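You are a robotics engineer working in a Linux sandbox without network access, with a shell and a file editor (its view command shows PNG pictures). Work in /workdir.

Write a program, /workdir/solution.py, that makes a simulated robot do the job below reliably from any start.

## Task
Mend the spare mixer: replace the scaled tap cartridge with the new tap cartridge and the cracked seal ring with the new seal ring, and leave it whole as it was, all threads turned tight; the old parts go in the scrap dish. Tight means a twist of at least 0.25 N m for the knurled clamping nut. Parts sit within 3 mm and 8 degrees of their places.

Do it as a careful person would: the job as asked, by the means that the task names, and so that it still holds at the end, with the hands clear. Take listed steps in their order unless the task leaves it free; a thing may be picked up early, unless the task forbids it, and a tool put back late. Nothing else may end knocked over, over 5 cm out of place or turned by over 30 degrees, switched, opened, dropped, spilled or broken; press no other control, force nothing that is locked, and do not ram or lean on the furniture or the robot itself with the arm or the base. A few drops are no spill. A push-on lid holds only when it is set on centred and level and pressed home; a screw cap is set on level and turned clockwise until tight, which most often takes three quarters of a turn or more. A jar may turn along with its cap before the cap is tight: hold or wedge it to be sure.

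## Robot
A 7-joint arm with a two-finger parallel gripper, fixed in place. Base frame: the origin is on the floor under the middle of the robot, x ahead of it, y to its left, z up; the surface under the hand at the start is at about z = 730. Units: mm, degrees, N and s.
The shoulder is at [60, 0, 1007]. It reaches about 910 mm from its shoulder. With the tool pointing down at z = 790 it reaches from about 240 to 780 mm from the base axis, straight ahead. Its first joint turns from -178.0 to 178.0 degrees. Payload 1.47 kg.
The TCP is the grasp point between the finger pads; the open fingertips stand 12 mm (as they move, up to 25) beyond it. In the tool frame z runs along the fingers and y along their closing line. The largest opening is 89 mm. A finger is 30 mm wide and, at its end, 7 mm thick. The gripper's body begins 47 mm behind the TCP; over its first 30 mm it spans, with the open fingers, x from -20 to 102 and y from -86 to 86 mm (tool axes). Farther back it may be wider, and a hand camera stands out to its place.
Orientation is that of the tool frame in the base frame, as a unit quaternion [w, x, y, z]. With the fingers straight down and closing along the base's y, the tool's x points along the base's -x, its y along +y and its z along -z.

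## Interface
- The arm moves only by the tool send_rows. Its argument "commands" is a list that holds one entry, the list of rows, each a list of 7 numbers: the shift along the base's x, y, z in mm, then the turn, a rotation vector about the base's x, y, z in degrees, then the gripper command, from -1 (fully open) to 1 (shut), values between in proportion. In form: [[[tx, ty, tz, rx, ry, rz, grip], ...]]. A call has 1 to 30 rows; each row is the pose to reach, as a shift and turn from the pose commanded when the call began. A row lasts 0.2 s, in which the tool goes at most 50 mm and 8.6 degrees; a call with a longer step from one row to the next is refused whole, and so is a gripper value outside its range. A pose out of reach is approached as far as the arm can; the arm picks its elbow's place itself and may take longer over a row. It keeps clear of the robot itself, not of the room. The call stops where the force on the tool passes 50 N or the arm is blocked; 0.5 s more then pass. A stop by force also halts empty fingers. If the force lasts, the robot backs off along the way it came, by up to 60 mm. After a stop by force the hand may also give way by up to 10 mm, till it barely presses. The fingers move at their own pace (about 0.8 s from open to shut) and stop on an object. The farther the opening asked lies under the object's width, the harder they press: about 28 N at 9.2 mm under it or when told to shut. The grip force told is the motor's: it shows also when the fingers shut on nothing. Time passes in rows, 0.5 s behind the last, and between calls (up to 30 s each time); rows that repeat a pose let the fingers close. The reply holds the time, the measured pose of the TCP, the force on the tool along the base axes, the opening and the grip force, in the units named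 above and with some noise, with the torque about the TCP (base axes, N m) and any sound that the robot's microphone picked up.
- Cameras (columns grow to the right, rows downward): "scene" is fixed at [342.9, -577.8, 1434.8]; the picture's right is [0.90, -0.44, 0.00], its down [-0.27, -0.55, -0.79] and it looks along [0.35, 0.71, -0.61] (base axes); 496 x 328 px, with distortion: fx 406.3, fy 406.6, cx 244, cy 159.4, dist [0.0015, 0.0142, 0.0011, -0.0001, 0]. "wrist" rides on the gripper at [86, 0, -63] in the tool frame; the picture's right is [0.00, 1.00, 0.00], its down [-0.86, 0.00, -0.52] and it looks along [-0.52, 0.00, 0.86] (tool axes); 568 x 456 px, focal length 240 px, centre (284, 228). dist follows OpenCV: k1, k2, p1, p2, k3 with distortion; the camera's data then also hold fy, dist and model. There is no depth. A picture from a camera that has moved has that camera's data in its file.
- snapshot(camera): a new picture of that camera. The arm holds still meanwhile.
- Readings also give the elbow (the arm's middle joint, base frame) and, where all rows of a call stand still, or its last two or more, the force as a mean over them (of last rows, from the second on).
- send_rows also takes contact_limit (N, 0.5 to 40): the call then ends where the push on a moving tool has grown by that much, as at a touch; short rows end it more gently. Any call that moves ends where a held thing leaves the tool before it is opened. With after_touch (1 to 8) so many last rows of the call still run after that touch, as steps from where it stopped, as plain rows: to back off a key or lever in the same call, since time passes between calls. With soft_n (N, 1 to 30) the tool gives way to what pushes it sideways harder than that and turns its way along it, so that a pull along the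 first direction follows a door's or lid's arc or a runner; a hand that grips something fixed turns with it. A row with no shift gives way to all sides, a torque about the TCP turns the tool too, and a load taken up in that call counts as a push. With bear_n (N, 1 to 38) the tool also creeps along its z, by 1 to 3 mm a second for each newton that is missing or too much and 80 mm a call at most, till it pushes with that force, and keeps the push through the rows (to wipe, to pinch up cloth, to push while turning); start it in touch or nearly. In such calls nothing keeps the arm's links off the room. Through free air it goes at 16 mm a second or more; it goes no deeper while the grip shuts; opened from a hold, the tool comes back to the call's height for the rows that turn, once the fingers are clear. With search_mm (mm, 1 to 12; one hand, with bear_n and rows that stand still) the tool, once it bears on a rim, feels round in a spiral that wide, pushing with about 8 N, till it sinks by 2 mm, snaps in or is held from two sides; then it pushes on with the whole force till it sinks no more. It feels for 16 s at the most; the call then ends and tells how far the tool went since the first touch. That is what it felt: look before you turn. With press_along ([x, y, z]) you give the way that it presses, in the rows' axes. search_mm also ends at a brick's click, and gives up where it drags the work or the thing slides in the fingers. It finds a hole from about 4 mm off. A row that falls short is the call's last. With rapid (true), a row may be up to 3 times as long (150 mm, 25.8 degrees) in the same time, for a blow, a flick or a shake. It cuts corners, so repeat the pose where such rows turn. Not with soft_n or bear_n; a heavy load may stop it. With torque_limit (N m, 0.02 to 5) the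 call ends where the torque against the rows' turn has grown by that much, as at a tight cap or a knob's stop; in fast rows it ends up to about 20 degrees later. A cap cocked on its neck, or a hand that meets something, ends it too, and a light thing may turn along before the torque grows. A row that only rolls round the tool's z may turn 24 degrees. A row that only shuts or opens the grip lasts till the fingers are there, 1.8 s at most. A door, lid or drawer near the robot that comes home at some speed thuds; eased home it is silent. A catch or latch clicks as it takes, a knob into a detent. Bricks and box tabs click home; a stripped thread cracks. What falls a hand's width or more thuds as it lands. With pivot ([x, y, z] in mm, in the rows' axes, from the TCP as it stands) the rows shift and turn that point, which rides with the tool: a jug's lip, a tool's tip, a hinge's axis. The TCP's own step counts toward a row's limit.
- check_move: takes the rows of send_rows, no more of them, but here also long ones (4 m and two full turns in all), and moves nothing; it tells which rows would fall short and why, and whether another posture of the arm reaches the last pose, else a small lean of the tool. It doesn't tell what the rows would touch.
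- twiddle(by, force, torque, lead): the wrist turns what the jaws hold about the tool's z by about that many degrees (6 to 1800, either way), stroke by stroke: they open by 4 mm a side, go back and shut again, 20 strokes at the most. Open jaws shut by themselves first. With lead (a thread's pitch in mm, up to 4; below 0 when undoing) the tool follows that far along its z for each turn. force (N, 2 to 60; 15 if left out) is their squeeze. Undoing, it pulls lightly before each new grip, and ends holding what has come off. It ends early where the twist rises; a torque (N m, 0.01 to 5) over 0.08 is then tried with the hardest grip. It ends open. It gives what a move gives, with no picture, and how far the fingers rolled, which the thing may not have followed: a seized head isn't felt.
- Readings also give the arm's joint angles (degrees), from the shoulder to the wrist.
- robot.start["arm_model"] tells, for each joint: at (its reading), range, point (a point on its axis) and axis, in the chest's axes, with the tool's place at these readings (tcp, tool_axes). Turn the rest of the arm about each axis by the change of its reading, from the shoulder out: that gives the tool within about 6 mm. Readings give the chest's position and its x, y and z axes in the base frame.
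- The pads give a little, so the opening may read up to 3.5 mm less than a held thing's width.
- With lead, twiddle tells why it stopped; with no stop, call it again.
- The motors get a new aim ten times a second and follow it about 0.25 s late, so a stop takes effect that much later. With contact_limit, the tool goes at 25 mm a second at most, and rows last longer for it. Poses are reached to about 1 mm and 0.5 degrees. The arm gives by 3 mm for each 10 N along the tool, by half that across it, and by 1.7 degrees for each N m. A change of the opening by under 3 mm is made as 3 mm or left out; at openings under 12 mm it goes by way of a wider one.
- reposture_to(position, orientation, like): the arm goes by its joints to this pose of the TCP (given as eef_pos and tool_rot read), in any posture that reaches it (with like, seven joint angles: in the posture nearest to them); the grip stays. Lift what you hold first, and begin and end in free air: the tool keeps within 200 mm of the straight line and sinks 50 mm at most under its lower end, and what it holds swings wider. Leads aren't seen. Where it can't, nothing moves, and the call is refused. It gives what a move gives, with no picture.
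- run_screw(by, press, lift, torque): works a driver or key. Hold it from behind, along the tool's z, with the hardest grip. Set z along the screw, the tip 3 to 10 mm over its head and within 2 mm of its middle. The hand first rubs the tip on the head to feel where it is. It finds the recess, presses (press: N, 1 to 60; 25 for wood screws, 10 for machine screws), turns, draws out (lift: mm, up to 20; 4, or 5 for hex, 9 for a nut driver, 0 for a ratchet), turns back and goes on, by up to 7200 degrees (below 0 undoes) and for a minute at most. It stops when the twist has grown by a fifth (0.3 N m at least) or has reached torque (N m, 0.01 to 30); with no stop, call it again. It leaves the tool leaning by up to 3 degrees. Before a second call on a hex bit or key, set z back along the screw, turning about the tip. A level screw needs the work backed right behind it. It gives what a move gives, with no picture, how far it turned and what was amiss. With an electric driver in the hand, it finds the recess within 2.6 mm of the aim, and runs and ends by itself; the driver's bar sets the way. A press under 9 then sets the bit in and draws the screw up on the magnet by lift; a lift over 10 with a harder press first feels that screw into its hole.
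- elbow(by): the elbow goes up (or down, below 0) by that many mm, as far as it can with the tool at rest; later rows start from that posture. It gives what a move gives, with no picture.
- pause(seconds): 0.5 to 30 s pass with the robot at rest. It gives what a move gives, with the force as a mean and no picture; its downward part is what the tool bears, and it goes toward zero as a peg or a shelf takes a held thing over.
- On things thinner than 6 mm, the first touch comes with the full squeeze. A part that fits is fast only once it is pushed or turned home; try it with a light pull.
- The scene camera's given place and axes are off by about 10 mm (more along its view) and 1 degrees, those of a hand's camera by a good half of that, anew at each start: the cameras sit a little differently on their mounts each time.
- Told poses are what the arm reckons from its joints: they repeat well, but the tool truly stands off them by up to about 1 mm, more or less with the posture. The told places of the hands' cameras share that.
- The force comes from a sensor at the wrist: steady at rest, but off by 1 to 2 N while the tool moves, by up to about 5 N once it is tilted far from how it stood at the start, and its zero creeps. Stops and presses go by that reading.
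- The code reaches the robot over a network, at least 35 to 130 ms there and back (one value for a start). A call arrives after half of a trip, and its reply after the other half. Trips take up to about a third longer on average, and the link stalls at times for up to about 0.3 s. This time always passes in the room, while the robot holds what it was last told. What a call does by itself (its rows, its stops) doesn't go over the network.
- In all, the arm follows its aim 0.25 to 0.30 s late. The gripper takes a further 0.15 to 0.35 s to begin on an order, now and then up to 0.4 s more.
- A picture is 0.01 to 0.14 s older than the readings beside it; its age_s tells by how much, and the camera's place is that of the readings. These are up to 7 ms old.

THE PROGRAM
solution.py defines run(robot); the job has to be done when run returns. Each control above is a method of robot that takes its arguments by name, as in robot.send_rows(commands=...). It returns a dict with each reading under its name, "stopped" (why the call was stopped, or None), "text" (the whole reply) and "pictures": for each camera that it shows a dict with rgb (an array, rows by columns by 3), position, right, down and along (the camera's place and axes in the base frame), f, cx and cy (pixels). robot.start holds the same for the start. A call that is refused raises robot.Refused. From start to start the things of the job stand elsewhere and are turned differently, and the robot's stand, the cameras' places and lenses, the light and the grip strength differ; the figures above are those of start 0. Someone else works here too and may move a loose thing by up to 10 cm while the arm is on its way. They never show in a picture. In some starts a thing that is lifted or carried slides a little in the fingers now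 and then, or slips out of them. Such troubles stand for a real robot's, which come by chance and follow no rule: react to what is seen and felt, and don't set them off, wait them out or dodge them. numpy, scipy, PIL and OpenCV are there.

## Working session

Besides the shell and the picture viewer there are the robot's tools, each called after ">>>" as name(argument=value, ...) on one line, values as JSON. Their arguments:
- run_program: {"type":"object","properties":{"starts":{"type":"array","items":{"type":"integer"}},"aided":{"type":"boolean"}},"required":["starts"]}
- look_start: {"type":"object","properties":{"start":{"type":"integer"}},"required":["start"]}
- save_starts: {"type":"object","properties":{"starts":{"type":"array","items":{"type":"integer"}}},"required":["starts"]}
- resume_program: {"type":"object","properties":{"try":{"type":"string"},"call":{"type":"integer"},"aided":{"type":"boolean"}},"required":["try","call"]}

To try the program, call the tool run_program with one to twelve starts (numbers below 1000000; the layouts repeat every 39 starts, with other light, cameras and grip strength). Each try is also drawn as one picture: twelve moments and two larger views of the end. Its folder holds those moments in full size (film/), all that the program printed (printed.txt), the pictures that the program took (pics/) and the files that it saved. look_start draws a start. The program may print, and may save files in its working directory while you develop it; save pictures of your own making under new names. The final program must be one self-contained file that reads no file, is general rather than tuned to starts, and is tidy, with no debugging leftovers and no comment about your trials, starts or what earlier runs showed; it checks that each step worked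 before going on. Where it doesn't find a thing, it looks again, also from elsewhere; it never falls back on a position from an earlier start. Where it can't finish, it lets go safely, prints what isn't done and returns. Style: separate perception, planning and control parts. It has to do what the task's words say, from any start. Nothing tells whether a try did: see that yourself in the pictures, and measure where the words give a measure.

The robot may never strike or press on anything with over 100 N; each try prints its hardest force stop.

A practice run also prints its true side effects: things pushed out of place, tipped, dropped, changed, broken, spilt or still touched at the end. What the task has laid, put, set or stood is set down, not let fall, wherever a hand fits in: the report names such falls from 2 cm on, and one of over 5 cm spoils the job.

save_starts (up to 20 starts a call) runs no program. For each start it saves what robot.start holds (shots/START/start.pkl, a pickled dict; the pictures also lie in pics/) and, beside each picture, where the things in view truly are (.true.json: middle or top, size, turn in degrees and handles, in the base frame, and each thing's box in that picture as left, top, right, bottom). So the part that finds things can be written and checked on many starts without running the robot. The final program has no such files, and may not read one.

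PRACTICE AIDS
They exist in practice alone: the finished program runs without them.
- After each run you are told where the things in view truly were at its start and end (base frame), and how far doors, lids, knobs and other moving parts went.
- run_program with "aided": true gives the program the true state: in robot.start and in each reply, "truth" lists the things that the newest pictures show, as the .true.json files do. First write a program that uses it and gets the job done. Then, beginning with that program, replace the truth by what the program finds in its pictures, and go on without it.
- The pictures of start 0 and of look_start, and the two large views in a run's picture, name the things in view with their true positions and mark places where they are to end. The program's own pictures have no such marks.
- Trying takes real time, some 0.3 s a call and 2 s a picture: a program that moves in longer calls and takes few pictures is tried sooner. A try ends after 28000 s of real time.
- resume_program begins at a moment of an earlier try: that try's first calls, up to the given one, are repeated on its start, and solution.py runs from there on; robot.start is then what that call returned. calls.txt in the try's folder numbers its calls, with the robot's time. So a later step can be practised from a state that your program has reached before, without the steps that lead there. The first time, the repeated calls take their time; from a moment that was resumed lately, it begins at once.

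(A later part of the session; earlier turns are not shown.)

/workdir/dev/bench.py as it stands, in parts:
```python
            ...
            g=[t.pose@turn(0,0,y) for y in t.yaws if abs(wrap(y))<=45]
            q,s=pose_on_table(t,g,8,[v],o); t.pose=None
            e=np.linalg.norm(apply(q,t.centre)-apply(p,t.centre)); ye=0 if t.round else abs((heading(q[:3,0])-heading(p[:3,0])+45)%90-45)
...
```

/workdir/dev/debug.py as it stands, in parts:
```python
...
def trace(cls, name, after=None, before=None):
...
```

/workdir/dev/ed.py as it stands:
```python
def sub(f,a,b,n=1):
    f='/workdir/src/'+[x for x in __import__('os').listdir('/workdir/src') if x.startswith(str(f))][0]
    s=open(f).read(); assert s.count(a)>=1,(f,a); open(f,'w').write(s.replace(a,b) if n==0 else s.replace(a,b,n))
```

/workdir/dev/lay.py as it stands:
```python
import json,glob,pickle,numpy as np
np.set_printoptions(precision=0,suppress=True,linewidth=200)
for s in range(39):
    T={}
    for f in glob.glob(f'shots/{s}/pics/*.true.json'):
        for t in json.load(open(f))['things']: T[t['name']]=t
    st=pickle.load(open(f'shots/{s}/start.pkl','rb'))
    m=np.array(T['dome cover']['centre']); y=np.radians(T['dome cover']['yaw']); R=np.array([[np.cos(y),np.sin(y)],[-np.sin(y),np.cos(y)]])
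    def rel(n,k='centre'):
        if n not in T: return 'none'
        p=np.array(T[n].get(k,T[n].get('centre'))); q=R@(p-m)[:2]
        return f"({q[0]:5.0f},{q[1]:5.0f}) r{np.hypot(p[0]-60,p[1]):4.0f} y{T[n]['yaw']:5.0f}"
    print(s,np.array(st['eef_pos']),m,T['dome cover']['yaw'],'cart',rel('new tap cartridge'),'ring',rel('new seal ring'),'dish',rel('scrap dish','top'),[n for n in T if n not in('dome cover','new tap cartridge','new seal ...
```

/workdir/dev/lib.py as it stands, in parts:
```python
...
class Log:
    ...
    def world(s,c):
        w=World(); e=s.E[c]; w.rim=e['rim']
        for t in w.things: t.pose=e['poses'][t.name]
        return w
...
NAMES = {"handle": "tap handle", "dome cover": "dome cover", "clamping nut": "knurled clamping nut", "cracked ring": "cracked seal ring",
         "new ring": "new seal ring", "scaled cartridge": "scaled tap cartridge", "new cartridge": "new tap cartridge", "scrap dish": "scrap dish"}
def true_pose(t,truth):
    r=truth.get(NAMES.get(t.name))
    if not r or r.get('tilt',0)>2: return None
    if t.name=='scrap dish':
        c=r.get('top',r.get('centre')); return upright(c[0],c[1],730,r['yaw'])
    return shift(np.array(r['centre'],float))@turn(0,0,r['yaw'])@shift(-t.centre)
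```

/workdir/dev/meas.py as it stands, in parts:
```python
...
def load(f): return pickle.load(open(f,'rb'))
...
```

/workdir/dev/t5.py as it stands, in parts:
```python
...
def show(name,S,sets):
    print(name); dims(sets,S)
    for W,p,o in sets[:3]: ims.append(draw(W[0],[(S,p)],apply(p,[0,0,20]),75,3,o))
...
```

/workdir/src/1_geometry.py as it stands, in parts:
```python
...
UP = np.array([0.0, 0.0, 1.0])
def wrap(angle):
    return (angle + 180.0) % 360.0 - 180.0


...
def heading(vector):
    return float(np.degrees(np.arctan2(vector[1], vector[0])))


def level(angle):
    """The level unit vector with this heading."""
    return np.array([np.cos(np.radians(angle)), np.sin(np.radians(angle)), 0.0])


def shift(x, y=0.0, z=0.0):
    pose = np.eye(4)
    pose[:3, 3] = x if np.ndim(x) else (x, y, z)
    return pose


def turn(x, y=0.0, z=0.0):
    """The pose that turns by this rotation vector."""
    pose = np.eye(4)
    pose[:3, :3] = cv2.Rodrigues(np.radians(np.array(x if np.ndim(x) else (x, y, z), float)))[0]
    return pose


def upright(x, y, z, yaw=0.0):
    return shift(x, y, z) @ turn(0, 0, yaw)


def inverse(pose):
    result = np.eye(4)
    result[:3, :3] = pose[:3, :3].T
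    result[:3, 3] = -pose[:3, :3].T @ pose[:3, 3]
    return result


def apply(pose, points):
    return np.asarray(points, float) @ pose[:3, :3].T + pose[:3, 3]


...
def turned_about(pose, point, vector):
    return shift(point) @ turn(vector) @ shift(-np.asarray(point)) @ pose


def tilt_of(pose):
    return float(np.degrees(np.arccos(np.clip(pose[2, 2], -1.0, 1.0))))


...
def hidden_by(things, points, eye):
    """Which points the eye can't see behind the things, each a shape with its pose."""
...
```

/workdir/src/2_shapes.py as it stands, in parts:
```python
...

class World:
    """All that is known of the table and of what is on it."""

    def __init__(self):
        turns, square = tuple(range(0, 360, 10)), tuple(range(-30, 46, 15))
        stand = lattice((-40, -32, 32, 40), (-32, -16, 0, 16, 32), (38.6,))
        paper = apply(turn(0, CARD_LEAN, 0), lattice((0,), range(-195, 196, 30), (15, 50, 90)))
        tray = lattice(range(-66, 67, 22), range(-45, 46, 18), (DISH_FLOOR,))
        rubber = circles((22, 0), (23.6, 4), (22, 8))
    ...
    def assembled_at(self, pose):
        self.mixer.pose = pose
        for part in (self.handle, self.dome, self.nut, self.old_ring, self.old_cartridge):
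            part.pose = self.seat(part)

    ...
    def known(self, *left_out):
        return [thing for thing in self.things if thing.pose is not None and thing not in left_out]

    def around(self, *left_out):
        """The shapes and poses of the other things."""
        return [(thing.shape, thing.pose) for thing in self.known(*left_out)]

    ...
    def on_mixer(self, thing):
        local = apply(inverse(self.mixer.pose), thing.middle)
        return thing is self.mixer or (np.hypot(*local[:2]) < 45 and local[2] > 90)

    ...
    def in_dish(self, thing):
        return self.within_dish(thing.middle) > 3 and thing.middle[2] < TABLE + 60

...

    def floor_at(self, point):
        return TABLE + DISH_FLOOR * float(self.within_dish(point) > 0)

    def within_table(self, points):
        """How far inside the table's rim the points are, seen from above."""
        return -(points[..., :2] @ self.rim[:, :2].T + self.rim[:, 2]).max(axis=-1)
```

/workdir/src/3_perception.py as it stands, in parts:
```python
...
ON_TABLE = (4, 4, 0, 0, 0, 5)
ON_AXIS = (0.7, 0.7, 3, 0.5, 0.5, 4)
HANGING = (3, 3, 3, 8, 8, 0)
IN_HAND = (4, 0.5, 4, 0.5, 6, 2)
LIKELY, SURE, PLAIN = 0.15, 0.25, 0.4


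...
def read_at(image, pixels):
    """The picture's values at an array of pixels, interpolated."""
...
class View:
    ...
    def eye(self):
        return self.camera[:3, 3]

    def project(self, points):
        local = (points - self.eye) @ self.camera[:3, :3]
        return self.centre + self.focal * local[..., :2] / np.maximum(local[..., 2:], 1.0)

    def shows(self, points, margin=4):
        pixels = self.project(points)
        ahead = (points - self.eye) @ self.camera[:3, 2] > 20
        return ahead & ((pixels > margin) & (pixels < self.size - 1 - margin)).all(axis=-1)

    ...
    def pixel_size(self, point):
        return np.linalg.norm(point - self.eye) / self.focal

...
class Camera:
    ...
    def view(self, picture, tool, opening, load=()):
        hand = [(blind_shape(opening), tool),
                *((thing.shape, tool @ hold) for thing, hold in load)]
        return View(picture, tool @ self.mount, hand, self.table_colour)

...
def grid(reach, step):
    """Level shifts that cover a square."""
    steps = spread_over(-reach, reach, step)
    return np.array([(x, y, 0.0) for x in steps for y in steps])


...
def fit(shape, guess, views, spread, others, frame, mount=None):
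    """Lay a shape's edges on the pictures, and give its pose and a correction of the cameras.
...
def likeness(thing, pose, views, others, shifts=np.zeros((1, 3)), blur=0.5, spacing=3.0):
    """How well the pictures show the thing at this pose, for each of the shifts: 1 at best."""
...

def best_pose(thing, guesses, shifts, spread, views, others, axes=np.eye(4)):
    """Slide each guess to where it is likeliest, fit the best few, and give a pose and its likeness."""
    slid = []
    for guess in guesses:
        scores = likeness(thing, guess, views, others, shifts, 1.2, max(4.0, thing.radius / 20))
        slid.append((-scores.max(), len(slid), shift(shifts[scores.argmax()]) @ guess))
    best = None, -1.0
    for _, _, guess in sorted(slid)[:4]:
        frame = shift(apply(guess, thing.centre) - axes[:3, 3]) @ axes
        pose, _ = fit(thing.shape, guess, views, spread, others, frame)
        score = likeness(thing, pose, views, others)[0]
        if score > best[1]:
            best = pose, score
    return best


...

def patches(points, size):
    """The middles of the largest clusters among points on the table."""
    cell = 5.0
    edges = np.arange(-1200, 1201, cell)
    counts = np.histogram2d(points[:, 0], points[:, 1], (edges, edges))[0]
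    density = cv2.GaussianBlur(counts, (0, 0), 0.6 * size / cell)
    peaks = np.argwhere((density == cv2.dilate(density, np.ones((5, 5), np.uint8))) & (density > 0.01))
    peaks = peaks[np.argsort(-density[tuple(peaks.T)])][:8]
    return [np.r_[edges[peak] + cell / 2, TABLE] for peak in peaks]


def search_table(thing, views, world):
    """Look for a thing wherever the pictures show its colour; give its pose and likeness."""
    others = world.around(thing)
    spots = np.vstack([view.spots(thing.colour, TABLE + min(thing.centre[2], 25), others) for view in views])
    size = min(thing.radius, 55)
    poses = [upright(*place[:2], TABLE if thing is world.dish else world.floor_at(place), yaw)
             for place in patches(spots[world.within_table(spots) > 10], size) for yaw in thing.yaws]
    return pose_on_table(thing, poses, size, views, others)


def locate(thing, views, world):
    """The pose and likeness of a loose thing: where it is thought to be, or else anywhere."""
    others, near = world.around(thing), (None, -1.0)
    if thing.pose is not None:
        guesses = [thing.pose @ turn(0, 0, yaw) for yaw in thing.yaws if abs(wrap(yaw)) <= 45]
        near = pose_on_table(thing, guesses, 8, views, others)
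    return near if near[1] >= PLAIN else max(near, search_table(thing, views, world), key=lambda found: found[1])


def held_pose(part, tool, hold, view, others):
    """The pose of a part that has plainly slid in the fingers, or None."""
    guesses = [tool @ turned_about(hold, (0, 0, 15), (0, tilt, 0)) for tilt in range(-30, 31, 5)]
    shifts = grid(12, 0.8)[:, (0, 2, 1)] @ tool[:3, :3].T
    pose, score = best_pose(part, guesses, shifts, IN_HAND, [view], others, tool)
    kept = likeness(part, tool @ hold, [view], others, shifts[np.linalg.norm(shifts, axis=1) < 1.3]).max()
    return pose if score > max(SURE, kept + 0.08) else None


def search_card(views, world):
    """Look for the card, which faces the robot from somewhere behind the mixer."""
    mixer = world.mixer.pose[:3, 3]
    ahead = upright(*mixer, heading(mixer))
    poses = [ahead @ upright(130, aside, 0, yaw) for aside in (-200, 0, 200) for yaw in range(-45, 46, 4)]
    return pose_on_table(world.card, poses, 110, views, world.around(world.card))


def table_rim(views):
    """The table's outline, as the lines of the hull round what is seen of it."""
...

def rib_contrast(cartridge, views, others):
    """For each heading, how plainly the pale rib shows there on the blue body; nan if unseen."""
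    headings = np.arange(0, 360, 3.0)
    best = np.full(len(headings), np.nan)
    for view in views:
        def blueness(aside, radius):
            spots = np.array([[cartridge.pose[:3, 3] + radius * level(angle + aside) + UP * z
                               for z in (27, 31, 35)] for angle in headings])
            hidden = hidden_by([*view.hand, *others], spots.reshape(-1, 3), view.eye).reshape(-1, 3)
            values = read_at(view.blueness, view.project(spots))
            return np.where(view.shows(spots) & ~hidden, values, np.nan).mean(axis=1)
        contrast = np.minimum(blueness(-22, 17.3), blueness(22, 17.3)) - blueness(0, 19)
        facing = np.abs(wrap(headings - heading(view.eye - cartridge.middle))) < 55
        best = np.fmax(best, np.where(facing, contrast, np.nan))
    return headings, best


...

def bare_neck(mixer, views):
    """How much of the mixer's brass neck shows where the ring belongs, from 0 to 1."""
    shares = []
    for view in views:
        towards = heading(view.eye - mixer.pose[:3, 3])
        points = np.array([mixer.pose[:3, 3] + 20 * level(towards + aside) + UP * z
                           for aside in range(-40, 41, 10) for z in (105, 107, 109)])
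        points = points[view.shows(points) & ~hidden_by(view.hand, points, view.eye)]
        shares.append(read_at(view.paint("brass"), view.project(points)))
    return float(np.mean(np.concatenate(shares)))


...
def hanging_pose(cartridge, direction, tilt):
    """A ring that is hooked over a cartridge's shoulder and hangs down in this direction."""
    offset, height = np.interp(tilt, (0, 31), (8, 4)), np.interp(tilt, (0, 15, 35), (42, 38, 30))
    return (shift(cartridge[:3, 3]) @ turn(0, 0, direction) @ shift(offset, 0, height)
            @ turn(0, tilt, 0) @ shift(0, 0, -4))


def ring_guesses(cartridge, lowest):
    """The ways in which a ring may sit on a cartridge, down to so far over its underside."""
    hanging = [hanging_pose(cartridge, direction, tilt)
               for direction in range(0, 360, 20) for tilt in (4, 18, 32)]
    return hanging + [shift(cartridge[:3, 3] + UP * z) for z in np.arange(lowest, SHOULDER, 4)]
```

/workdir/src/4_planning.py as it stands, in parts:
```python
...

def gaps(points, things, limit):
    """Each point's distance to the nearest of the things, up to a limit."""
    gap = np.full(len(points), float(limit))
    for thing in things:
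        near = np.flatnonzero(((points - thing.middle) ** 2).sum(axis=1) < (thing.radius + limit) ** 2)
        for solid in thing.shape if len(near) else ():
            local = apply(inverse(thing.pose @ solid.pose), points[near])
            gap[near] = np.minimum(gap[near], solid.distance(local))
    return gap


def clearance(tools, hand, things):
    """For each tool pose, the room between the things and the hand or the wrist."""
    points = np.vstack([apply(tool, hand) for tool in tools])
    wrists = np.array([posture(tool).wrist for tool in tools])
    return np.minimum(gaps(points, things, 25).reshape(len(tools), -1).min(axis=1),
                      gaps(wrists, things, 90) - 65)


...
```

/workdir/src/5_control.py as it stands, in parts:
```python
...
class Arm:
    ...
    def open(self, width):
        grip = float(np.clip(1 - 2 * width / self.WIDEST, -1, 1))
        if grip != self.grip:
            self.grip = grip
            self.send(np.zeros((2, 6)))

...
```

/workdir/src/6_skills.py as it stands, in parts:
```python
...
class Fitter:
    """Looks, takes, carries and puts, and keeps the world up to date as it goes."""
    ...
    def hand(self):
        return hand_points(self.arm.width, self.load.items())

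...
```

View /workdir/tmp/m.png

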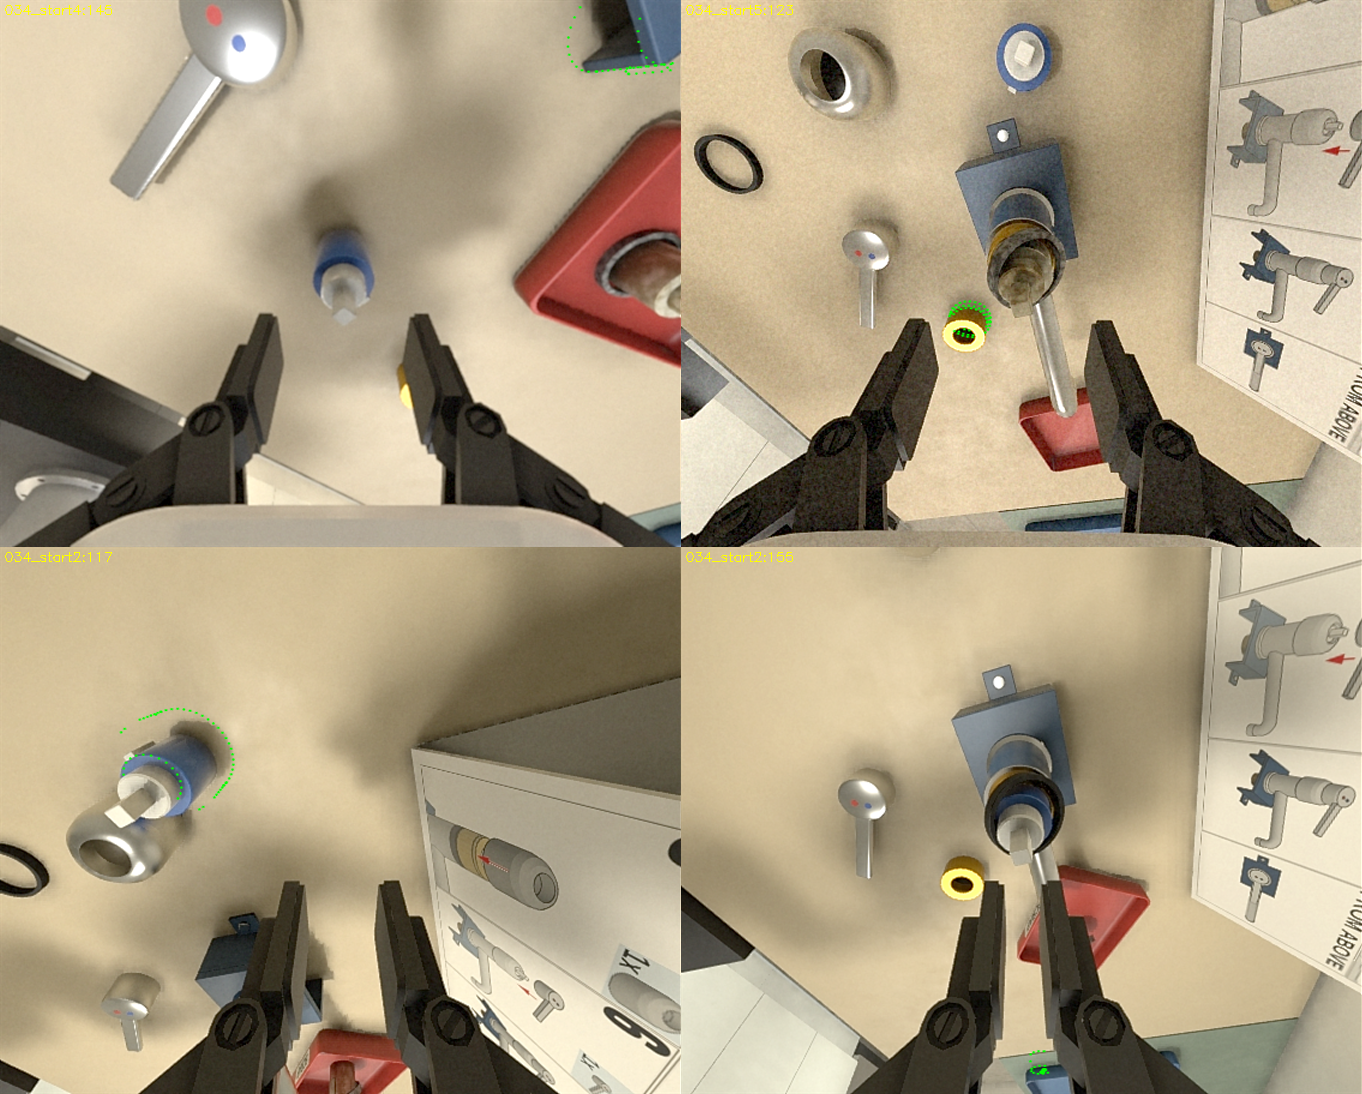

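```bash
cd /workdir && python3 - <<'E'
exec(open('dev/ed.py').read())
s=open('src/4_planning.py').read()
a=s.index('def gaps('); b=s.index('def clearance(')
g=s[a:b]; open('src/4_planning.py','w').write(s[:a]+s[b:])
sub(2,'class World:',g+'class World:')
sub(2,'''    def floor_at(self, point):''','''    def has_room(self, thing, pose):
        """Whether a loose thing can lie like this: on the table, and not inside another."""
        others = [other for other in self.known(thing) if not (thing is self.dish and self.in_dish(other))]
        return (self.within_table(apply(pose, thing.centre)) > 0
                and gaps(apply(pose, thing.skin), others, 1).min() > -5)

    def floor_at(self, point):''')
s=open('src/3_perception.py').read()
a=s.index('def best_pose('); b=s.index('def patches(')
s=s[:a]+'''def fitted_poses(thing, guesses, shifts, spread, views, others, axes=np.eye(4)):
    """Slide each guess to where it is likeliest and fit the best few; give their likenesses and poses."""
    slid, fitted = [], []
    for guess in guesses:
        scores = likeness(thing, guess, views, others, shifts, 1.2, max(4.0, thing.radius / 20))
        slid.append(Sighting(shift(shifts[scores.argmax()]) @ guess, scores.max()))
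    for guess, _ in sorted(slid, key=lambda seen: -seen.score)[:5]:
        frame = shift(apply(guess, thing.centre) - axes[:3, 3]) @ axes
        pose, _ = fit(thing.shape, guess, views, spread, others, frame)
        fitted.append(Sighting(pose, likeness(thing, pose, views, others)[0]))
    return fitted


def best_of(sightings):
    return max(sightings, key=lambda seen: seen.score, default=Sighting(None, -1.0))


def pose_on_table(thing, guesses, reach, views, world):
    """The best sighting of a thing that lies within this reach of one of the guesses."""
    size = min((view.pixel_size(guess[:3, 3]) for view in views for guess in guesses), default=1.0)
    shifts = grid(reach, max(1.5 * size, reach / 20))
    return best_of(seen for seen in fitted_poses(thing, guesses, shifts, ON_TABLE, views, world.around(thing))
                   if thing is world.card or world.has_room(thing, seen.pose))


'''+s[b:]
s=s.replace("pose_on_table(thing, poses, size, views, others)","pose_on_table(thing, poses, size, views, world)")
s=s.replace("pose_on_table(world.card, poses, 110, views, world.around(world.card))","pose_on_table(world.card, poses, 110, views, world)")
a=s.index('def locate('); b=s.index('def held_pose(')
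s=s[:a]+'''def locate(thing, views, world):
    """The pose of a loose thing: where it is thought to be, or else anywhere; None if it does not show."""
    near = best_of([])
    if thing.pose is not None:
        guesses = [thing.pose @ turn(0, 0, yaw) for yaw in thing.yaws if abs(wrap(yaw)) <= 45]
        near = pose_on_table(thing, guesses, 8, views, world)
    far = near if near.score >= PLAIN else search_table(thing, views, world)
    if far.score >= max(SURE, near.score + 0.08):
        return far.pose
    return near.pose if near.score >= LIKELY else None


'''+s[b:]
s=s.replace("pose, score = best_pose(part, guesses, shifts, IN_HAND, [view], others, tool)","pose, score = best_of(fitted_poses(part, guesses, shifts, IN_HAND, [view], others, tool))")
s=s.replace("LIKELY, SURE, PLAIN = 0.15, 0.25, 0.4\n","LIKELY, SURE, PLAIN = 0.2, 0.25, 0.4\n\nSighting = namedtuple(\"Sighting\", \"pose score\")\n")
a=s.index('def rib_contrast('); b=s.index('def bare_neck(')
s=s[:a]+'''def rib_contrast(pose, view, others):
    """How plainly the pale rib shows on the blue body where this pose has it; None if it is unseen."""
    rib, towards = heading(-pose[:3, 1]), heading(view.eye - pose[:3, 3])
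    spots = np.array([[pose[:3, 3] + radius * level(rib + aside) + UP * z for z in (29, 32, 35, 37)]
                      for aside, radius in ((-22, 17.3), (0, 19.0), (22, 17.3))])
    points = spots.reshape(-1, 3)
    if (abs(wrap(rib - towards)) > 47 or not view.shows(points).all()
            or hidden_by([*view.hand, *others], points, view.eye).any()):
        return None
    one, middle, other = read_at(view.blueness, view.project(spots)).mean(axis=1)
    return min(one, other) - middle


'''+s[b:]
a=s.index('def ring_guesses(')
s=s[:a]+'''def ring_on(cartridge, ring, lowest, views, others):
    """The best sighting of a ring on a cartridge: hanging, or flat and so far over its underside."""
    guesses = [hanging_pose(cartridge, direction, tilt)
               for direction in range(0, 360, 15) for tilt in (3, 18, 33)]
    guesses += [shift(cartridge[:3, 3] + UP * z) for z in (lowest, 26) if z < 20 or lowest]
    return best_of(fitted_poses(ring, guesses, grid(2, 1), HANGING, views, others))
'''
s=s.replace("HANGING = (3, 3, 3, 8, 8, 0)","HANGING = (2, 2, 0.1, 0.5, 0.5, 0)")
open('src/3_perception.py','w').write(s)
s=open('dev/bench.py').read()
s=s.replace("pose_on_table(t,g,8,[v],o); t.pose=None","pose_on_table(t,g,8,[v],w); t.pose=None; q=p if q is None else q")
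open('dev/bench.py','w').write(s)
E
cat > dev/t11.py <<'E'
# rib, hanging and in-hand checks on logged runs
exec(open('/workdir/dev/lib.py').read())
import re
mode=sys.argv[1]
for d in [d for r in sys.argv[2:] for d in sorted(glob.glob(f'/workdir/runs/{r}_*'))]:
    L=Log(os.path.basename(d)); txt=open(d+'/trace.txt').read() if os.path.exists(d+'/trace.txt') else open(d+'/printed.txt').read(); nm=os.path.basename(d)
    if mode=='rib':
        for c in sorted({int(c) for c in re.findall(r'(\d+) +rib [-\d]',txt)})[:4]:
            w=L.world(c); v=L.view(c,w); t=w.new_cartridge; p=locate(t,[v],w); ty=v.truth['new tap cartridge']['yaw']
            k=round(wrap(ty-heading(p[:3,0]))/90); p=p@turn(0,0,90*k)
            print(nm,c,'yaw err %.1f'%wrap(heading(p[:3,0])-ty),[None if x is None else round(float(x),2) for x in [rib_contrast(p@turn(0,0,90*j),v,w.around(t)) for j in range(4)]],'off %.0f'%wrap(heading(-p[:3,1])-heading(v.eye-p[:3,3])))
    if mode=='hang':
        done=0
        for n,a,b in re.findall(r'fit (cracked|new) ring \[(\d+), (\d+)\]',txt):
            cs=(int(a),int(b)); w=L.world(cs[0]); V=[L.view(c,w) for c in cs]; r,ca=(w.old_ring,w.old_cartridge) if n=='cracked' else (w.new_ring,w.new_cartridge)
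            t=V[1].truth.get(NAMES[r.name]); t0=time.time()
            if t['centre']==done: continue
            done=t['centre']
            p,q=ring_on(ca.pose,r,10 if w.on_mixer(ca) else 0,V,w.around())
            print(nm,cs,n,'%.2f'%q,(apply(p,r.centre)-t['centre']).round(1),'tilt %.0f/%d'%(tilt_of(p),t['tilt']),'dir %.0f'%wrap(heading(p[:3,2])-heading(ca.pose[:3,1])),'z',t['centre'][2]-round(ca.pose[2,3]),'%.1fs'%(time.time()-t0))
    if mode=='hand':
        for c,e in L.E.items():
            if not e['load']: continue
            w=L.world(c); v=L.view(c,w); r,h=v.load[0]; t=v.truth.get(NAMES[r.name]); t0=time.time()
            if not t: continue
            v.hand=v.hand[:1]+v.hand[2:]
            guesses=[v.tool@turned_about(h,(0,0,15),(0,a,0)) for a in range(-30,31,5)]; sh=grid(12,0.8)[:,(0,2,1)]@v.tool[:3,:3].T
            p,q=best_of(fitted_poses(r,guesses,sh,IN_HAND,[v],w.around(),v.tool)); kept=likeness(r,v.tool@h,[v],w.around(),sh[np.linalg.norm(sh,axis=1)<1.3]).max()
            R=v.tool[:3,:3].T
            print(nm[4:],c,r.name[:12],'%.2f/%.2f'%(q,kept),'fit',(R@(apply(p,r.centre)-t['centre'])).round(1),'nom',(R@(apply(v.tool@h,r.centre)-t['centre'])).round(1),'tilt %.0f/%d'%(tilt_of(p),t['tilt']),'SLID' if q>max(SURE,kept+.08) else '')
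E
python3 dev/t11.py rib 031 034 & python3 dev/t11.py hang 034 > tmp/a.txt; wait; cat tmp/a.txt;  python3 dev/t11.py hand 034 | awk '!/start3 1[6-9]/'
```

```text
031_start1 147 yaw err -9.7 [0.09, None, None, None] off 11
031_start13 146 yaw err -3.2 [None, None, -0.08, None] off -177
031_start13 149 yaw err 0.5 [0.85, None, None, None] off 4
034_start2 117 yaw err 4.4 [None, None, None, -0.05] off 86
034_start2 120 yaw err 5.4 [None, None, 0.01, None] off -138
034_start2 123 yaw err -3.3 [0.6, None, None, None] off -9
034_start3 143 yaw err -0.6 [None, -0.03, None, None] off -115
034_start3 145 yaw err 0.9 [0.35, None, None, None] off 35
034_start3 147 yaw err -1.6 [None, None, None, 0.01] off 92
034_start4 139 yaw err -11.3 [None, None, -0.08, None] off -173
034_start4 142 yaw err -0.2 [0.85, None, None, None] off 1
034_start5 158 yaw err 4.3 [None, None, -0.1, None] off 161
034_start6 137 yaw err 2.5 [0.35, None, None, None] off -36
034_start6 140 yaw err -3.6 [None, None, -0.03, None] off 149
034_start0 (100, 102) cracked 0.42 [-0.9  0.  -1.2] tilt 33/31 dir -1 z 32.0 0.9s
034_start0 (118, 120) cracked 0.44 [-0.1  0.6  0.8] tilt 33/34 dir 2 z 30.0 0.8s
034_start2 (95, 97) cracked 0.38 [-0.2 -0.3 -1.2] tilt 33/30 dir -15 z 32.0 0.9s
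034_start2 (113, 115) cracked 0.46 [-0.  -0.7  0.9] tilt 33/35 dir 1 z 30.0 0.9s
034_start2 (153, 155) new 0.38 [-0.3 -0.1 -1.2] tilt 32/30 dir 14 z 32.0 1.2s
034_start3 (105, 107) cracked 0.40 [-0.5 -0.4 -1.2] tilt 32/31 dir 14 z 32.0 0.8s
034_start3 (124, 126) cracked 0.47 [-0.2 -0.3  0.8] tilt 33/35 dir 6 z 30.0 0.8s
034_start3 (139, 141) cracked 0.46 [-0.1  0.2 -0. ] tilt 0/0 dir 122 z 4.0 0.8s
034_start4 (101, 103) cracked 0.42 [-0.7  1.2 -1.2] tilt 33/31 dir 0 z 32.0 0.8s
034_start4 (119, 121) cracked 0.46 [-0.2  0.6  0.7] tilt 34/35 dir 0 z 30.0 0.8s
034_start4 (135, 137) cracked 0.53 [-0.1  0.3 -0. ] tilt 0/0 dir 149 z 4.0 0.8s
034_start4 (170, 172) new 0.43 [ 0.   1.  -0.2] tilt 33/30 dir -105 z 31.0 1.2s
034_start5 (121, 123) cracked 0.39 [ 0.2  0.5 -1.1] tilt 32/31 dir -15 z 32.0 0.9s
034_start5 (139, 141) cracked 0.41 [0.6 0.  0.7] tilt 34/35 dir -7 z 30.0 0.9s
034_start5 (153, 155) cracked 0.41 [ 0.4  0.9 -0. ] tilt 0/0 dir 92 z 4.0 0.9s
034_start6 (100, 102) cracked 0.45 [-0.5 -0.3 -1.1] tilt 32/32 dir 15 z 32.0 0.9s
034_start6 (118, 120) cracked 0.48 [-0.4 -0.1  0.8] tilt 33/35 dir 1 z 30.0 0.9s
034_start6 (133, 135) cracked 0.49 [ 0.1  0.6 -0.1] tilt 0/0 dir 96 z 4.0 0.8s
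start0 23 handle 0.44/0.37 fit [-1.1 -0.5 -0. ] nom [-1.1  0.1  0.1] tilt 0/0 
start0 37 dome cover 0.40/0.33 fit [ 1.1  0.4 -1.6] nom [-0.7  0.3 -0.5] tilt 2/0 
start0 83 clamping nut 0.48/0.45 fit [-0.3 -0.5  0. ] nom [-0.2 -0.6 -0.5] tilt 1/0 
start0 110 scaled cartr 0.35/0.35 fit [-0.5  0.4  0.6] nom [-0.4  0.4 -0.3] tilt 1/1 
start2 23 handle 0.44/0.32 fit [-0.7 -0.5  0.1] nom [-0.4  0.4  0. ] tilt 0/0 SLID
start2 39 dome cover 0.45/0.41 fit [ 0.4 -0.1 -0.1] nom [-0.2  0.1 -0.3] tilt 1/0 
start2 78 clamping nut 0.47/0.45 fit [-0.2  0.2  0.5] nom [ 0.3  0.2 -0.3] tilt 1/0 
start2 105 scaled cartr 0.38/0.29 fit [ 1.1  0.  -0.1] nom [-0.2 -0.1 -1.7] tilt 3/1 SLID
start2 132 new cartridg 0.42/0.37 fit [-1.3 -0.2  1.3] nom [-0.1 -0.  -0.3] tilt 1/0 
start2 146 new ring 0.41/0.25 fit [ 0.1  0.1 -0.1] nom [-0.1  0.7  0.5] tilt 4/4 SLID
start2 174 clamping nut 0.49/0.46 fit [ 0.2 -0.5  1.2] nom [ 0.6 -0.4  0.4] tilt 1/0 
start2 216 dome cover 0.32/0.28 fit [-3.6 -0.1  4.8] nom [-0.4 -0.1 -0.2] tilt 5/0 
start2 232 handle 0.42/0.34 fit [-12.4   0.7   6.3] nom [-0.2  0.8 -0.2] tilt 0/0 SLID
start3 27 handle 0.36/0.35 fit [-9.2  1.1  4.1] nom [-0.4 -0.3 -0.3] tilt 5/0 
start3 44 dome cover 0.42/0.38 fit [ 0.6  0.5 -0.8] nom [-0.9  0.3 -0. ] tilt 2/0 
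start3 88 clamping nut 0.47/0.45 fit [0.3 0.  0.5] nom [ 0.1 -0.2 -0.3] tilt 1/1 
start3 116 scaled cartr 0.38/0.36 fit [-0.2  0.1  0.8] nom [-0.1  0.1  0.5] tilt 0/0 
start3 156 new cartridg 0.39/0.37 fit [-3.  -1.3  2. ] nom [-1.3 -1.3 -0.1] tilt 1/0 
start3 203 new cartridg 0.38/0.34 fit [-3.3 -1.1  2.1] nom [-1.7 -1.   0.8] tilt 1/2 
start4 25 handle 0.47/0.40 fit [-1.2 -0.8  0.2] nom [-0.4 -0.3 -0.1] tilt 0/0 
start4 39 dome cover 0.46/0.41 fit [ 0.8  0.  -0.7] nom [-0.  -0.1 -0.2] tilt 2/0 
start4 84 clamping nut 0.51/0.35 fit [-0.8 -0.4  0.1] nom [-2.  -0.5 -1.4] tilt 0/0 SLID
start4 111 scaled cartr 0.41/0.37 fit [-0.2  0.5 -0. ] nom [-0.   0.3 -0.4] tilt 1/0 
start4 150 new cartridg 0.42/0.39 fit [-2.1 -0.   1.9] nom [-0.9 -0.1  0. ] tilt 1/0 
start4 163 new ring 0.46/0.42 fit [ 0.9 -0.1 -1.5] nom [-0.7 -0.3  0.4] tilt 4/2 
start4 192 clamping nut 0.52/0.51 fit [-0.8 -0.8  1.3] nom [-0.3 -0.9  0.7] tilt 1/0 
start4 233 dome cover 0.34/0.32 fit [-7.1 -0.7  3.1] nom [-0.1 -0.6 -0.4] tilt 6/0 
start4 248 handle 0.47/0.39 fit [-11.6   1.6   4.5] nom [ 0.   0.4 -0.1] tilt 6/0 
start5 34 handle 0.38/0.31 fit [ 0.7 -0.9  0.4] nom [ 1.4 -0.2  0.2] tilt 0/0 
start5 48 dome cover 0.36/0.33 fit [ 1.3 -0.5 -0.1] nom [ 0.8 -0.3  0.2] tilt 2/0 
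start5 86 clamping nut 0.40/0.37 fit [ 0.7 -0.   0.3] nom [ 0.4  0.1 -0.6] tilt 1/0 
start5 95 clamping nut 0.40/0.10 fit [0.3 0.6 1.2] nom [1.  0.7 8.2] tilt 2/1 SLID
start5 97 clamping nut 0.51/0.11 fit [ 1.1 -0.1  0.5] nom [1.2 0.  8.3] tilt 1/1 SLID
start5 99 clamping nut 0.37/0.08 fit [-0.2 -0.8  0.7] nom [ 0.3 -0.7  7.9] tilt 2/1 SLID
start5 101 clamping nut 0.41/0.08 fit [-0.7  0.   0.8] nom [-0.3  0.2  7.9] tilt 2/1 SLID
start5 104 clamping nut 0.40/0.08 fit [-0.6 -1.   1.3] nom [-0.  -0.9  8.4] tilt 2/1 SLID
start5 131 scaled cartr 0.33/0.28 fit [-0.9  0.1 -0.1] nom [-0.6  0.5 -0.6] tilt 1/0 
start6 25 handle 0.45/0.30 fit [-1.1  0.2  0.6] nom [-0.5 -0.2  0.2] tilt 0/0 SLID
start6 39 dome cover 0.40/0.33 fit [ 0.9  0.4 -1.4] nom [-0.2  0.1 -0.3] tilt 3/0 
start6 83 clamping nut 0.46/0.42 fit [0.1 0.5 0.8] nom [ 1.2  0.2 -0.5] tilt 0/0 
start6 110 scaled cartr 0.42/0.37 fit [-0.1  1.1  0.4] nom [-0.4  0.8  0.2] tilt 1/0 
start6 148 new cartridg 0.44/0.37 fit [-2.1  0.4  2.6] nom [0.1 0.3 0.5] tilt 1/0 
```

```bash
cd /workdir && python3 - <<'E'
exec(open('dev/ed.py').read())
s=open('src/3_perception.py').read()
a=s.index('def held_pose('); b=s.index('def search_card(')
s=s[:a]+'''def held_pose(part, tool, hold, view, others):
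    """The pose of a held part: much as it was taken, unless it has plainly slid in the fingers."""
    taken = tool @ hold
    guesses = [taken @ turn(0, 0, yaw) for yaw in ((0,) if part.round else (0, -6, 6, -12, 12))]
    kept = best_of(fitted_poses(part, guesses, grid(0, 1), SNUG, [view], others, taken))
    guesses = [tool @ turned_about(hold, (0, 0, 15), (0, tilt, 0)) for tilt in range(-30, 31, 5)]
    shifts = grid(12, 0.8)[:, (0, 2, 1)] @ tool[:3, :3].T
    slid = best_of(fitted_poses(part, guesses, shifts, IN_HAND, [view], others, tool))
    return slid if slid.score > max(SURE, kept.score + 0.12) else kept


'''+s[b:]
s=s.replace("IN_HAND = (4, 0.5, 4, 0.5, 6, 2)\n","SNUG = (0.06, 0.06, 0.06, 0, 0, 5)\nIN_HAND = (1, 0.2, 1, 0.2, 3, 2)\n")
a=s.index('def rib_contrast('); b=s.index('def bare_neck(')
s=s[:a]+'''def rib_sighting(pose, view, others):
    """The pale rib on a blue cartridge, about where this pose has it; None if the view does not face it."""
    rib, sightings = heading(-pose[:3, 1]), []
    for yaw in range(-15, 16, 3) if abs(wrap(rib - heading(view.eye - pose[:3, 3]))) < 47 else ():
        points = np.array([pose[:3, 3] + radius * level(rib + yaw + aside) + UP * z
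                           for aside, radius in ((-20, 17.3), (0, 19.0), (20, 17.3)) for z in (29, 32, 35, 37)])
        if not view.shows(points).all() or hidden_by([*view.hand, *others], points, view.eye).any():
            return None
        one, middle, other = read_at(view.blueness, view.project(points)).reshape(3, -1).mean(axis=1)
        sightings.append(Sighting(pose @ turn(0, 0, yaw), min(one, other) - middle))
    return best_of(sightings) if sightings else None


'''+s[b:]
open('src/3_perception.py','w').write(s)
s=open('dev/t11.py').read()
s=s.replace("round(float(x),2) for x in [rib_contrast(","(round(float(x.score),2),round(wrap(heading(x.pose[:3,0])-ty))) for x in [rib_sighting(")
a=s.index("            guesses=[v.tool"); b=s.index("            R=v.tool")
s=s[:a]+"            p,q=held_pose(r,v.tool,h,v,w.around())\n"+s[b:]
s=s.replace("'%.2f/%.2f'%(q,kept)","'%.2f'%q").replace("'SLID' if q>max(SURE,kept+.08) else '')","'' if r.round else 'yaw %.1f nom %.1f'%(wrap(heading(p[:3,0])-t['yaw']),wrap(heading((v.tool@h)[:3,0])-t['yaw'])))")
s=s.replace("            print(nm[4:],c","            if np.linalg.norm(apply(p,r.centre)-t['centre'])>1.5 or q<0.3 or 'new c' in r.name: print(nm[4:],c")
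open('dev/t11.py','w').write(s)
E
python3 dev/t11.py rib 031 034 & python3 dev/t11.py hand 034 > tmp/a.txt; wait; awk '!/start3 1[6-9]/' tmp/a.txt; python3 dev/lay.py | cut -c1-150
```

```text
031_start1 147 yaw err -9.7 [(0.44, -1), None, None, None] off 11
031_start13 146 yaw err -3.2 [None, None, (-0.04, 168), None] off -177
031_start13 149 yaw err 0.5 [(0.85, 0), None, None, None] off 4
034_start2 117 yaw err 4.4 [None, None, None, (0.02, -80)] off 86
034_start2 120 yaw err 5.4 [None, None, (0.27, -160), None] off -138
034_start2 123 yaw err -3.3 [(0.63, 3), None, None, None] off -9
034_start3 143 yaw err -0.6 [None, (0.06, 74), None, None] off -115
034_start3 145 yaw err 0.9 [(0.35, 4), None, None, None] off 35
034_start3 147 yaw err -1.6 [None, None, None, (0.1, -107)] off 92
034_start4 139 yaw err -11.3 [None, None, (-0.05, 178), None] off -173
034_start4 142 yaw err -0.2 [(0.85, 0), None, None, None] off 1
034_start5 158 yaw err 4.3 [None, None, (-0.03, -164), None] off 161
034_start6 137 yaw err 2.5 [(0.36, -1), None, None, None] off -36
034_start6 140 yaw err -3.6 [None, None, (0.03, 170), None] off 149
start0 37 dome cover 0.40 fit [ 1.   0.4 -1.5] nom [-0.7  0.3 -0.5] tilt 2/0 
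start2 105 scaled cartr 0.28 fit [-0.1  0.1 -1.7] nom [-0.2 -0.1 -1.7] tilt 0/1 yaw 8.6 nom -0.2
start2 132 new cartridg 0.36 fit [-0.1 -0.1 -0.3] nom [-0.1 -0.  -0.3] tilt 0/0 yaw 0.1 nom 0.1
start2 216 dome cover 0.28 fit [-0.3 -0.1 -0.2] nom [-0.4 -0.1 -0.2] tilt 0/0 
start3 44 dome cover 0.30 fit [-0.9  0.3  0. ] nom [-0.9  0.3 -0. ] tilt 0/0 
start3 156 new cartridg 0.36 fit [-1.3 -1.2 -0.1] nom [-1.3 -1.3 -0.1] tilt 0/0 yaw -149.7 nom -155.8
start3 203 new cartridg 0.31 fit [-1.8 -0.9  0.8] nom [-1.7 -1.   0.8] tilt 0/2 yaw -151.2 nom -156.6
start4 150 new cartridg 0.38 fit [-1.  -0.3  0. ] nom [-0.9 -0.1  0. ] tilt 0/0 yaw -17.4 nom 0.0
start4 163 new ring 0.46 fit [ 0.9 -0.2 -1.5] nom [-0.7 -0.3  0.4] tilt 4/2 
start4 233 dome cover 0.28 fit [-0.1 -0.6 -0.4] nom [-0.1 -0.6 -0.4] tilt 0/0 
start5 86 clamping nut 0.28 fit [ 0.4  0.1 -0.5] nom [ 0.4  0.1 -0.6] tilt 0/0 
start5 104 clamping nut 0.40 fit [-0.7 -1.   1.4] nom [-0.  -0.9  8.4] tilt 2/1 
start6 148 new cartridg 0.34 fit [-0.   0.5  0.5] nom [0.1 0.3 0.5] tilt 0/0 yaw 2.1 nom -1.2
0 [ 445. -138. 1169.] [665.  58. 854.] -90.0 cart ( -200,    9) r 666 y   98 ring (   22, -194) r 413 y   53 dish (  226,   41) r 667 y  -92 []
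1 [ 334. -229. 1174.] [615.   8. 854.] -90.0 cart ( -231,   99) r 696 y -175 ring (  -88, -109) r 456 y   70 dish (  190,   17) r 600 y  -67 []
2 [ 382.   87. 1080.] [615.  58. 854.] -90.0 cart ( -161,  111) r 701 y -176 ring ( -164, -145) r 466 y  -30 dish (  239,   15) r 598 y -123 []
3 [ 363.  147. 1129.] [615.   8. 854.] -90.0 cart (  105,   58) r 621 y   35 ring ( -198,  124) r 710 y   57 dish (  226,  -94) r 510 y  -65 []
4 [ 418. -129. 1073.] [715.  58. 854.] -90.0 cart (   40, -195) r 460 y    2 ring ( -132,  -41) r 643 y   96 dish (  186,  -42) r 626 y  -66 []
5 [ 392. -252. 1067.] [715.  58. 854.] -90.0 cart ( -100,   27) r 700 y  -40 ring (  -96, -236) r 446 y -160 dish (  357,  -13) r 708 y  -83 []
6 [ 411. -141. 1114.] [ 440. -500.  854.] -135.0 cart (  -44, -161) r 463 y  110 ring (   68,   58) r 697 y  129 dish (  220,  -47) r 651 y -107 []
7 [ 391.   18. 1154.] [665. 107. 854.] -90.0 cart ( -283, -149) r 600 y   -7 ring (  -25, -126) r 497 y   90 dish (  243,   -5) r 615 y  -62 []
8 [ 353. -254. 1152.] [615. 108. 854.] -90.0 cart ( -204,  131) r 754 y  -19 ring (  -63, -203) r 391 y   35 dish (  297,  -66) r 524 y  -65 []
9 [ 312.  -75. 1163.] [665. 158. 854.] -90.0 cart ( -254,  107) r 823 y   -4 ring ( -193,  -18) r 684 y   38 dish (  213,  -23) r 585 y -109 []
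10 [ 391.  -27. 1133.] [715. 108. 854.] -90.0 cart (   18,   92) r 752 y  -32 ring (  -97,   39) r 724 y  171 dish (  240,  -36) r 633 y  -88 []
11 [ 389. -257. 1149.] [615.  58. 854.] -90.0 cart ( -148,   32) r 622 y  153 ring ( -138,  -56) r 536 y -133 dish (  292, -115) r 498 y -122 []
12 [ 391.    8. 1155.] [615.  57. 854.] -90.0 cart (  -40, -112) r 453 y  -45 ring ( -109,  -10) r 570 y  -57 dish (  213,   18) r 594 y  -68 []
13 [ 371.   56. 1079.] [615.  58. 854.] -90.0 cart ( -210,  -92) r 535 y    6 ring (  -39,  -94) r 471 y  177 dish (  258,   -6) r 584 y -122 []
14 [ 382.   88. 1107.] [665.  58. 854.] -90.0 cart (  -38,  -86) r 528 y  -59 ring (   18,   76) r 682 y  -86 dish (  221,    8) r 634 y -111 []
15 [ 406.  -49. 1131.] [715.  58. 854.] -90.0 cart (  -74, -100) r 570 y  -10 ring (  -99,   73) r 745 y -140 dish (  243,  -99) r 586 y  -52 []
16 [ 400.  233. 1167.] [665. 158. 854.] -90.0 cart (  136,   45) r 650 y   47 ring ( -136, -166) r 528 y  169 dish (  286, -115) r 506 y  -54 []
17 [ 367.  283. 1134.] [615. -42. 854.] -90.0 cart ( -146,  -13) r 552 y   37 ring (  -39, -202) r 353 y   76 dish (  215, -134) r 493 y -110 []
18 [ 355.  -73. 1168.] [615.   8. 854.] -90.0 cart ( -189,   -9) r 580 y   48 ring (   49,  -72) r 485 y    9 dish (  210,  -83) r 513 y  -63 []
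19 [ 388.   53. 1169.] [715.   8. 854.] -90.0 cart (  -94,  -42) r 621 y   74 ring (  -11, -163) r 492 y   45 dish (  313,   18) r 739 y -108 []
20 [ 369.  129. 1107.] [615. 108. 854.] -90.0 cart (  118,  -29) r 526 y    7 ring (  -86,   64) r 649 y  -10 dish (  293, -102) r 489 y  -65 []
21 [ 302.  104. 1172.] [665. 108. 854.] -90.0 cart ( -148,   13) r 669 y  -91 ring (  -20,  -77) r 543 y -146 dish (  277,  -99) r 533 y -119 []
22 [ 385.  -71. 1114.] [715.  58. 854.] -90.0 cart (  100, -150) r 507 y    8 ring (  166,  -31) r 633 y  150 dish (  315,  -19) r 686 y  -91 []
23 [ 372.  121. 1115.] [615. 158. 854.] -90.0 cart ( -151,    1) r 636 y   61 ring ( -122, -146) r 496 y  -79 dish (  205,  -63) r 494 y  -73 []
24 [ 378.  103. 1156.] [615.   8. 854.] -90.0 cart (  -94, -156) r 412 y  127 ring ( -223,  -60) r 546 y  136 dish (  265,    1) r 613 y  -78 []
25 [ 371. -160. 1081.] [615. -43. 854.] -90.0 cart ( -128,  101) r 661 y -133 ring ( -154,   -7) r 559 y  -93 dish (  259, -126) r 525 y -100 []
26 [ 429. -249. 1160.] [615.   7. 854.] -90.0 cart ( -262,   -8) r 610 y   46 ring ( -160,  137) r 712 y  146 dish (  260,    2) r 612 y -130 []
27 [ 359.  292. 1095.] [615.  57. 854.] -90.0 cart (   60,   71) r 626 y -124 ring (  -95, -134) r 448 y  -21 dish (  276, -112) r 494 y  -94 []
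28 [ 378.  -71. 1157.] [715.  58. 854.] -90.0 cart ( -212,  -21) r 689 y   38 ring (   52,  -79) r 576 y  111 dish (  251,  -15) r 668 y -127 []
29 [ 388.  124. 1123.] [665.   8. 854.] -90.0 cart (  116,  -79) r 537 y -120 ring (  -45, -200) r 408 y  176 dish (  259,  -10) r 646 y -126 []
30 [ 450.  248. 1116.] [615. -92. 854.] -90.0 cart ( -220, -188) r 389 y  115 ring (   -4,   91) r 652 y -137 dish (  178,    3) r 620 y -113 []
31 [ 367. -120. 1162.] [665. 108. 854.] -90.0 cart (   15,  -69) r 544 y   15 ring ( -206,  -13) r 670 y -121 dish (  269,  -35) r 592 y  -86 []
32 [ 362.  393. 1106.] [665. 108. 854.] -90.0 cart (   55,   56) r 663 y  -54 ring (  -19,   91) r 707 y  -33 dish (  355,  -31) r 625 y -119 []
33 [ 391.  -16. 1104.] [665.  57. 854.] -90.0 cart ( -241,   55) r 724 y   69 ring ( -146,   11) r 649 y -155 dish (  235,  -70) r 564 y  -98 []
34 [ 307.  223. 1152.] [665. 108. 854.] -90.0 cart (   40,   78) r 686 y  166 ring ( -174,  -37) r 634 y  148 dish (  214,  -38) r 577 y -114 []
35 [ 356.  296. 1110.] [665. -43. 854.] -90.0 cart ( -185,  -52) r 571 y  -52 ring (  -76,   59) r 665 y  -30 dish (  202, -114) r 549 y  -85 []
36 [ 371.  276. 1102.] [615.   7. 854.] -90.0 cart ( -125, -173) r 404 y   80 ring (   24, -152) r 403 y  -46 dish (  299,   90) r 708 y  -93 []
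37 [ 358.  -74. 1092.] [665.  58. 854.] -90.0 cart (   19, -239) r 368 y   84 ring ( -192,   90) r 739 y   49 dish (  259, -118) r 527 y -129 []
38 [ 399.  208. 1066.] [665. 108. 854.] -90.0 cart ( -254,  -46) r 666 y   44 ring (  -91,  114) r 746 y  107 dish (  184, -104) r 507 y  -96 []
```

```bash
cd /workdir && python3 - <<'E'
exec(open('dev/ed.py').read())
s=open('src/3_perception.py').read()
a=s.index('def held_pose('); b=s.index('def search_card(')
s=s[:a]+'''def held_pose(part, tool, hold, view, others):
    """A sighting of a held part: as it was taken, unless it has plainly slid in the fingers."""
    guesses = [tool @ turned_about(hold, (0, 0, 15), (0, tilt, 0)) for tilt in range(-30, 31, 5)]
    shifts = grid(12, 0.8)[:, (0, 2, 1)] @ tool[:3, :3].T
    slid = best_of(fitted_poses(part, guesses, shifts, IN_HAND, [view], others, tool))
    kept = likeness(part, tool @ hold, [view], others, grid(0.7, 0.7) @ view.camera[:3, :3].T).max()
    return slid if slid.score > max(SURE, kept + 0.12) else Sighting(tool @ hold, kept)


'''+s[b:]
s=s.replace("SNUG = (0.06, 0.06, 0.06, 0, 0, 5)\n","")
open('src/3_perception.py','w').write(s)
E
cat > dev/mklay.py <<'E'
exec(open('/workdir/dev/lib.py').read())
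out={}
for s in range(39):
    st=pickle.load(open(f'shots/{s}/start.pkl','rb')); T={}
    for f in glob.glob(f'shots/{s}/pics/*.true.json'):
        for t in json.load(open(f))['things']: T[t['name']]=t
    class R: start=st
    F=Fitter(R); w=F.world; V=[F.camera.view(F.first_picture,F.arm.tool,F.arm.width)]
    w.rim=table_rim(V); c=T['dome cover']
    m=upright(c['centre'][0],c['centre'][1],730,c['yaw']); w.assembled_at(m)
    card,q=search_card(V,w)
    out[s]=dict(mixer=m,card=card,rim=w.rim,dish=true_pose(w.dish,T),new_cartridge=true_pose(w.new_cartridge,T),new_ring=true_pose(w.new_ring,T))
    print(s,'%.2f'%q,apply(inverse(m),card[:3,3])[:2].round(0),'%.0f'%wrap(heading(card[:3,0])-c['yaw']),end=' | ')
pickle.dump(out,open('dev/layouts.pkl','wb'))
E
python3 dev/mklay.py
```

```text
0 0.62 [ 54. 155.] 96 | 1 0.63 [144. 168.] 92 | 2 0.52 [ 34. 163.] 89 | 3 0.51 [ 80. 151.] 94 | 4 0.52 [-52. 124.] 84 | 5 0.56 [ 59. 172.] 91 | 6 0.60 [ 82. 132.] 91 | 7 0.56 [-81.  71.] 92 | 8 0.45 [ 88. 142.] 77 | 9 0.48 [123. 115.] 88 | 10 0.39 [ 48. 116.] 92 | 11 0.46 [178. 139.] 96 | 12 0.52 [  8. 154.] 94 | 13 0.42 [111. 105.] 79 | 14 0.60 [ 27. 168.] 90 | 15 0.67 [ 36. 178.] 90 | 16 0.33 [-50. 144.] 83 | 17 0.54 [-21.  99.] 86 | 18 0.51 [116. 140.] 81 | 19 0.45 [-12. 124.] 106 | 20 0.52 [ 31. 157.] 90 | 21 0.57 [ 91. 123.] 83 | 22 0.58 [ 29. 165.] 96 | 23 0.45 [ -0. 149.] 92 | 24 0.49 [-81. 100.] 80 | 25 0.50 [ 32. 169.] 92 | 26 0.52 [115. 165.] 85 | 27 0.66 [-53. 153.] 88 | 28 0.52 [ 69. 156.] 98 | 29 0.63 [ 62. 160.] 91 | 30 0.55 [ 21. 154.] 89 | 31 0.53 [ -9. 115.] 82 | 32 0.44 [ 31. 135.] 92 | 33 0.52 [143.  92.] 88 | 34 0.35 [-45. 108.] 89 | 35 0.32 [185. 176.] 109 | 36 0.46 [-36.  84.] 84 | 37 0.48 [ 99. 141.] 82 | 38 0.65 [ 27. 165.] 90 | 
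```

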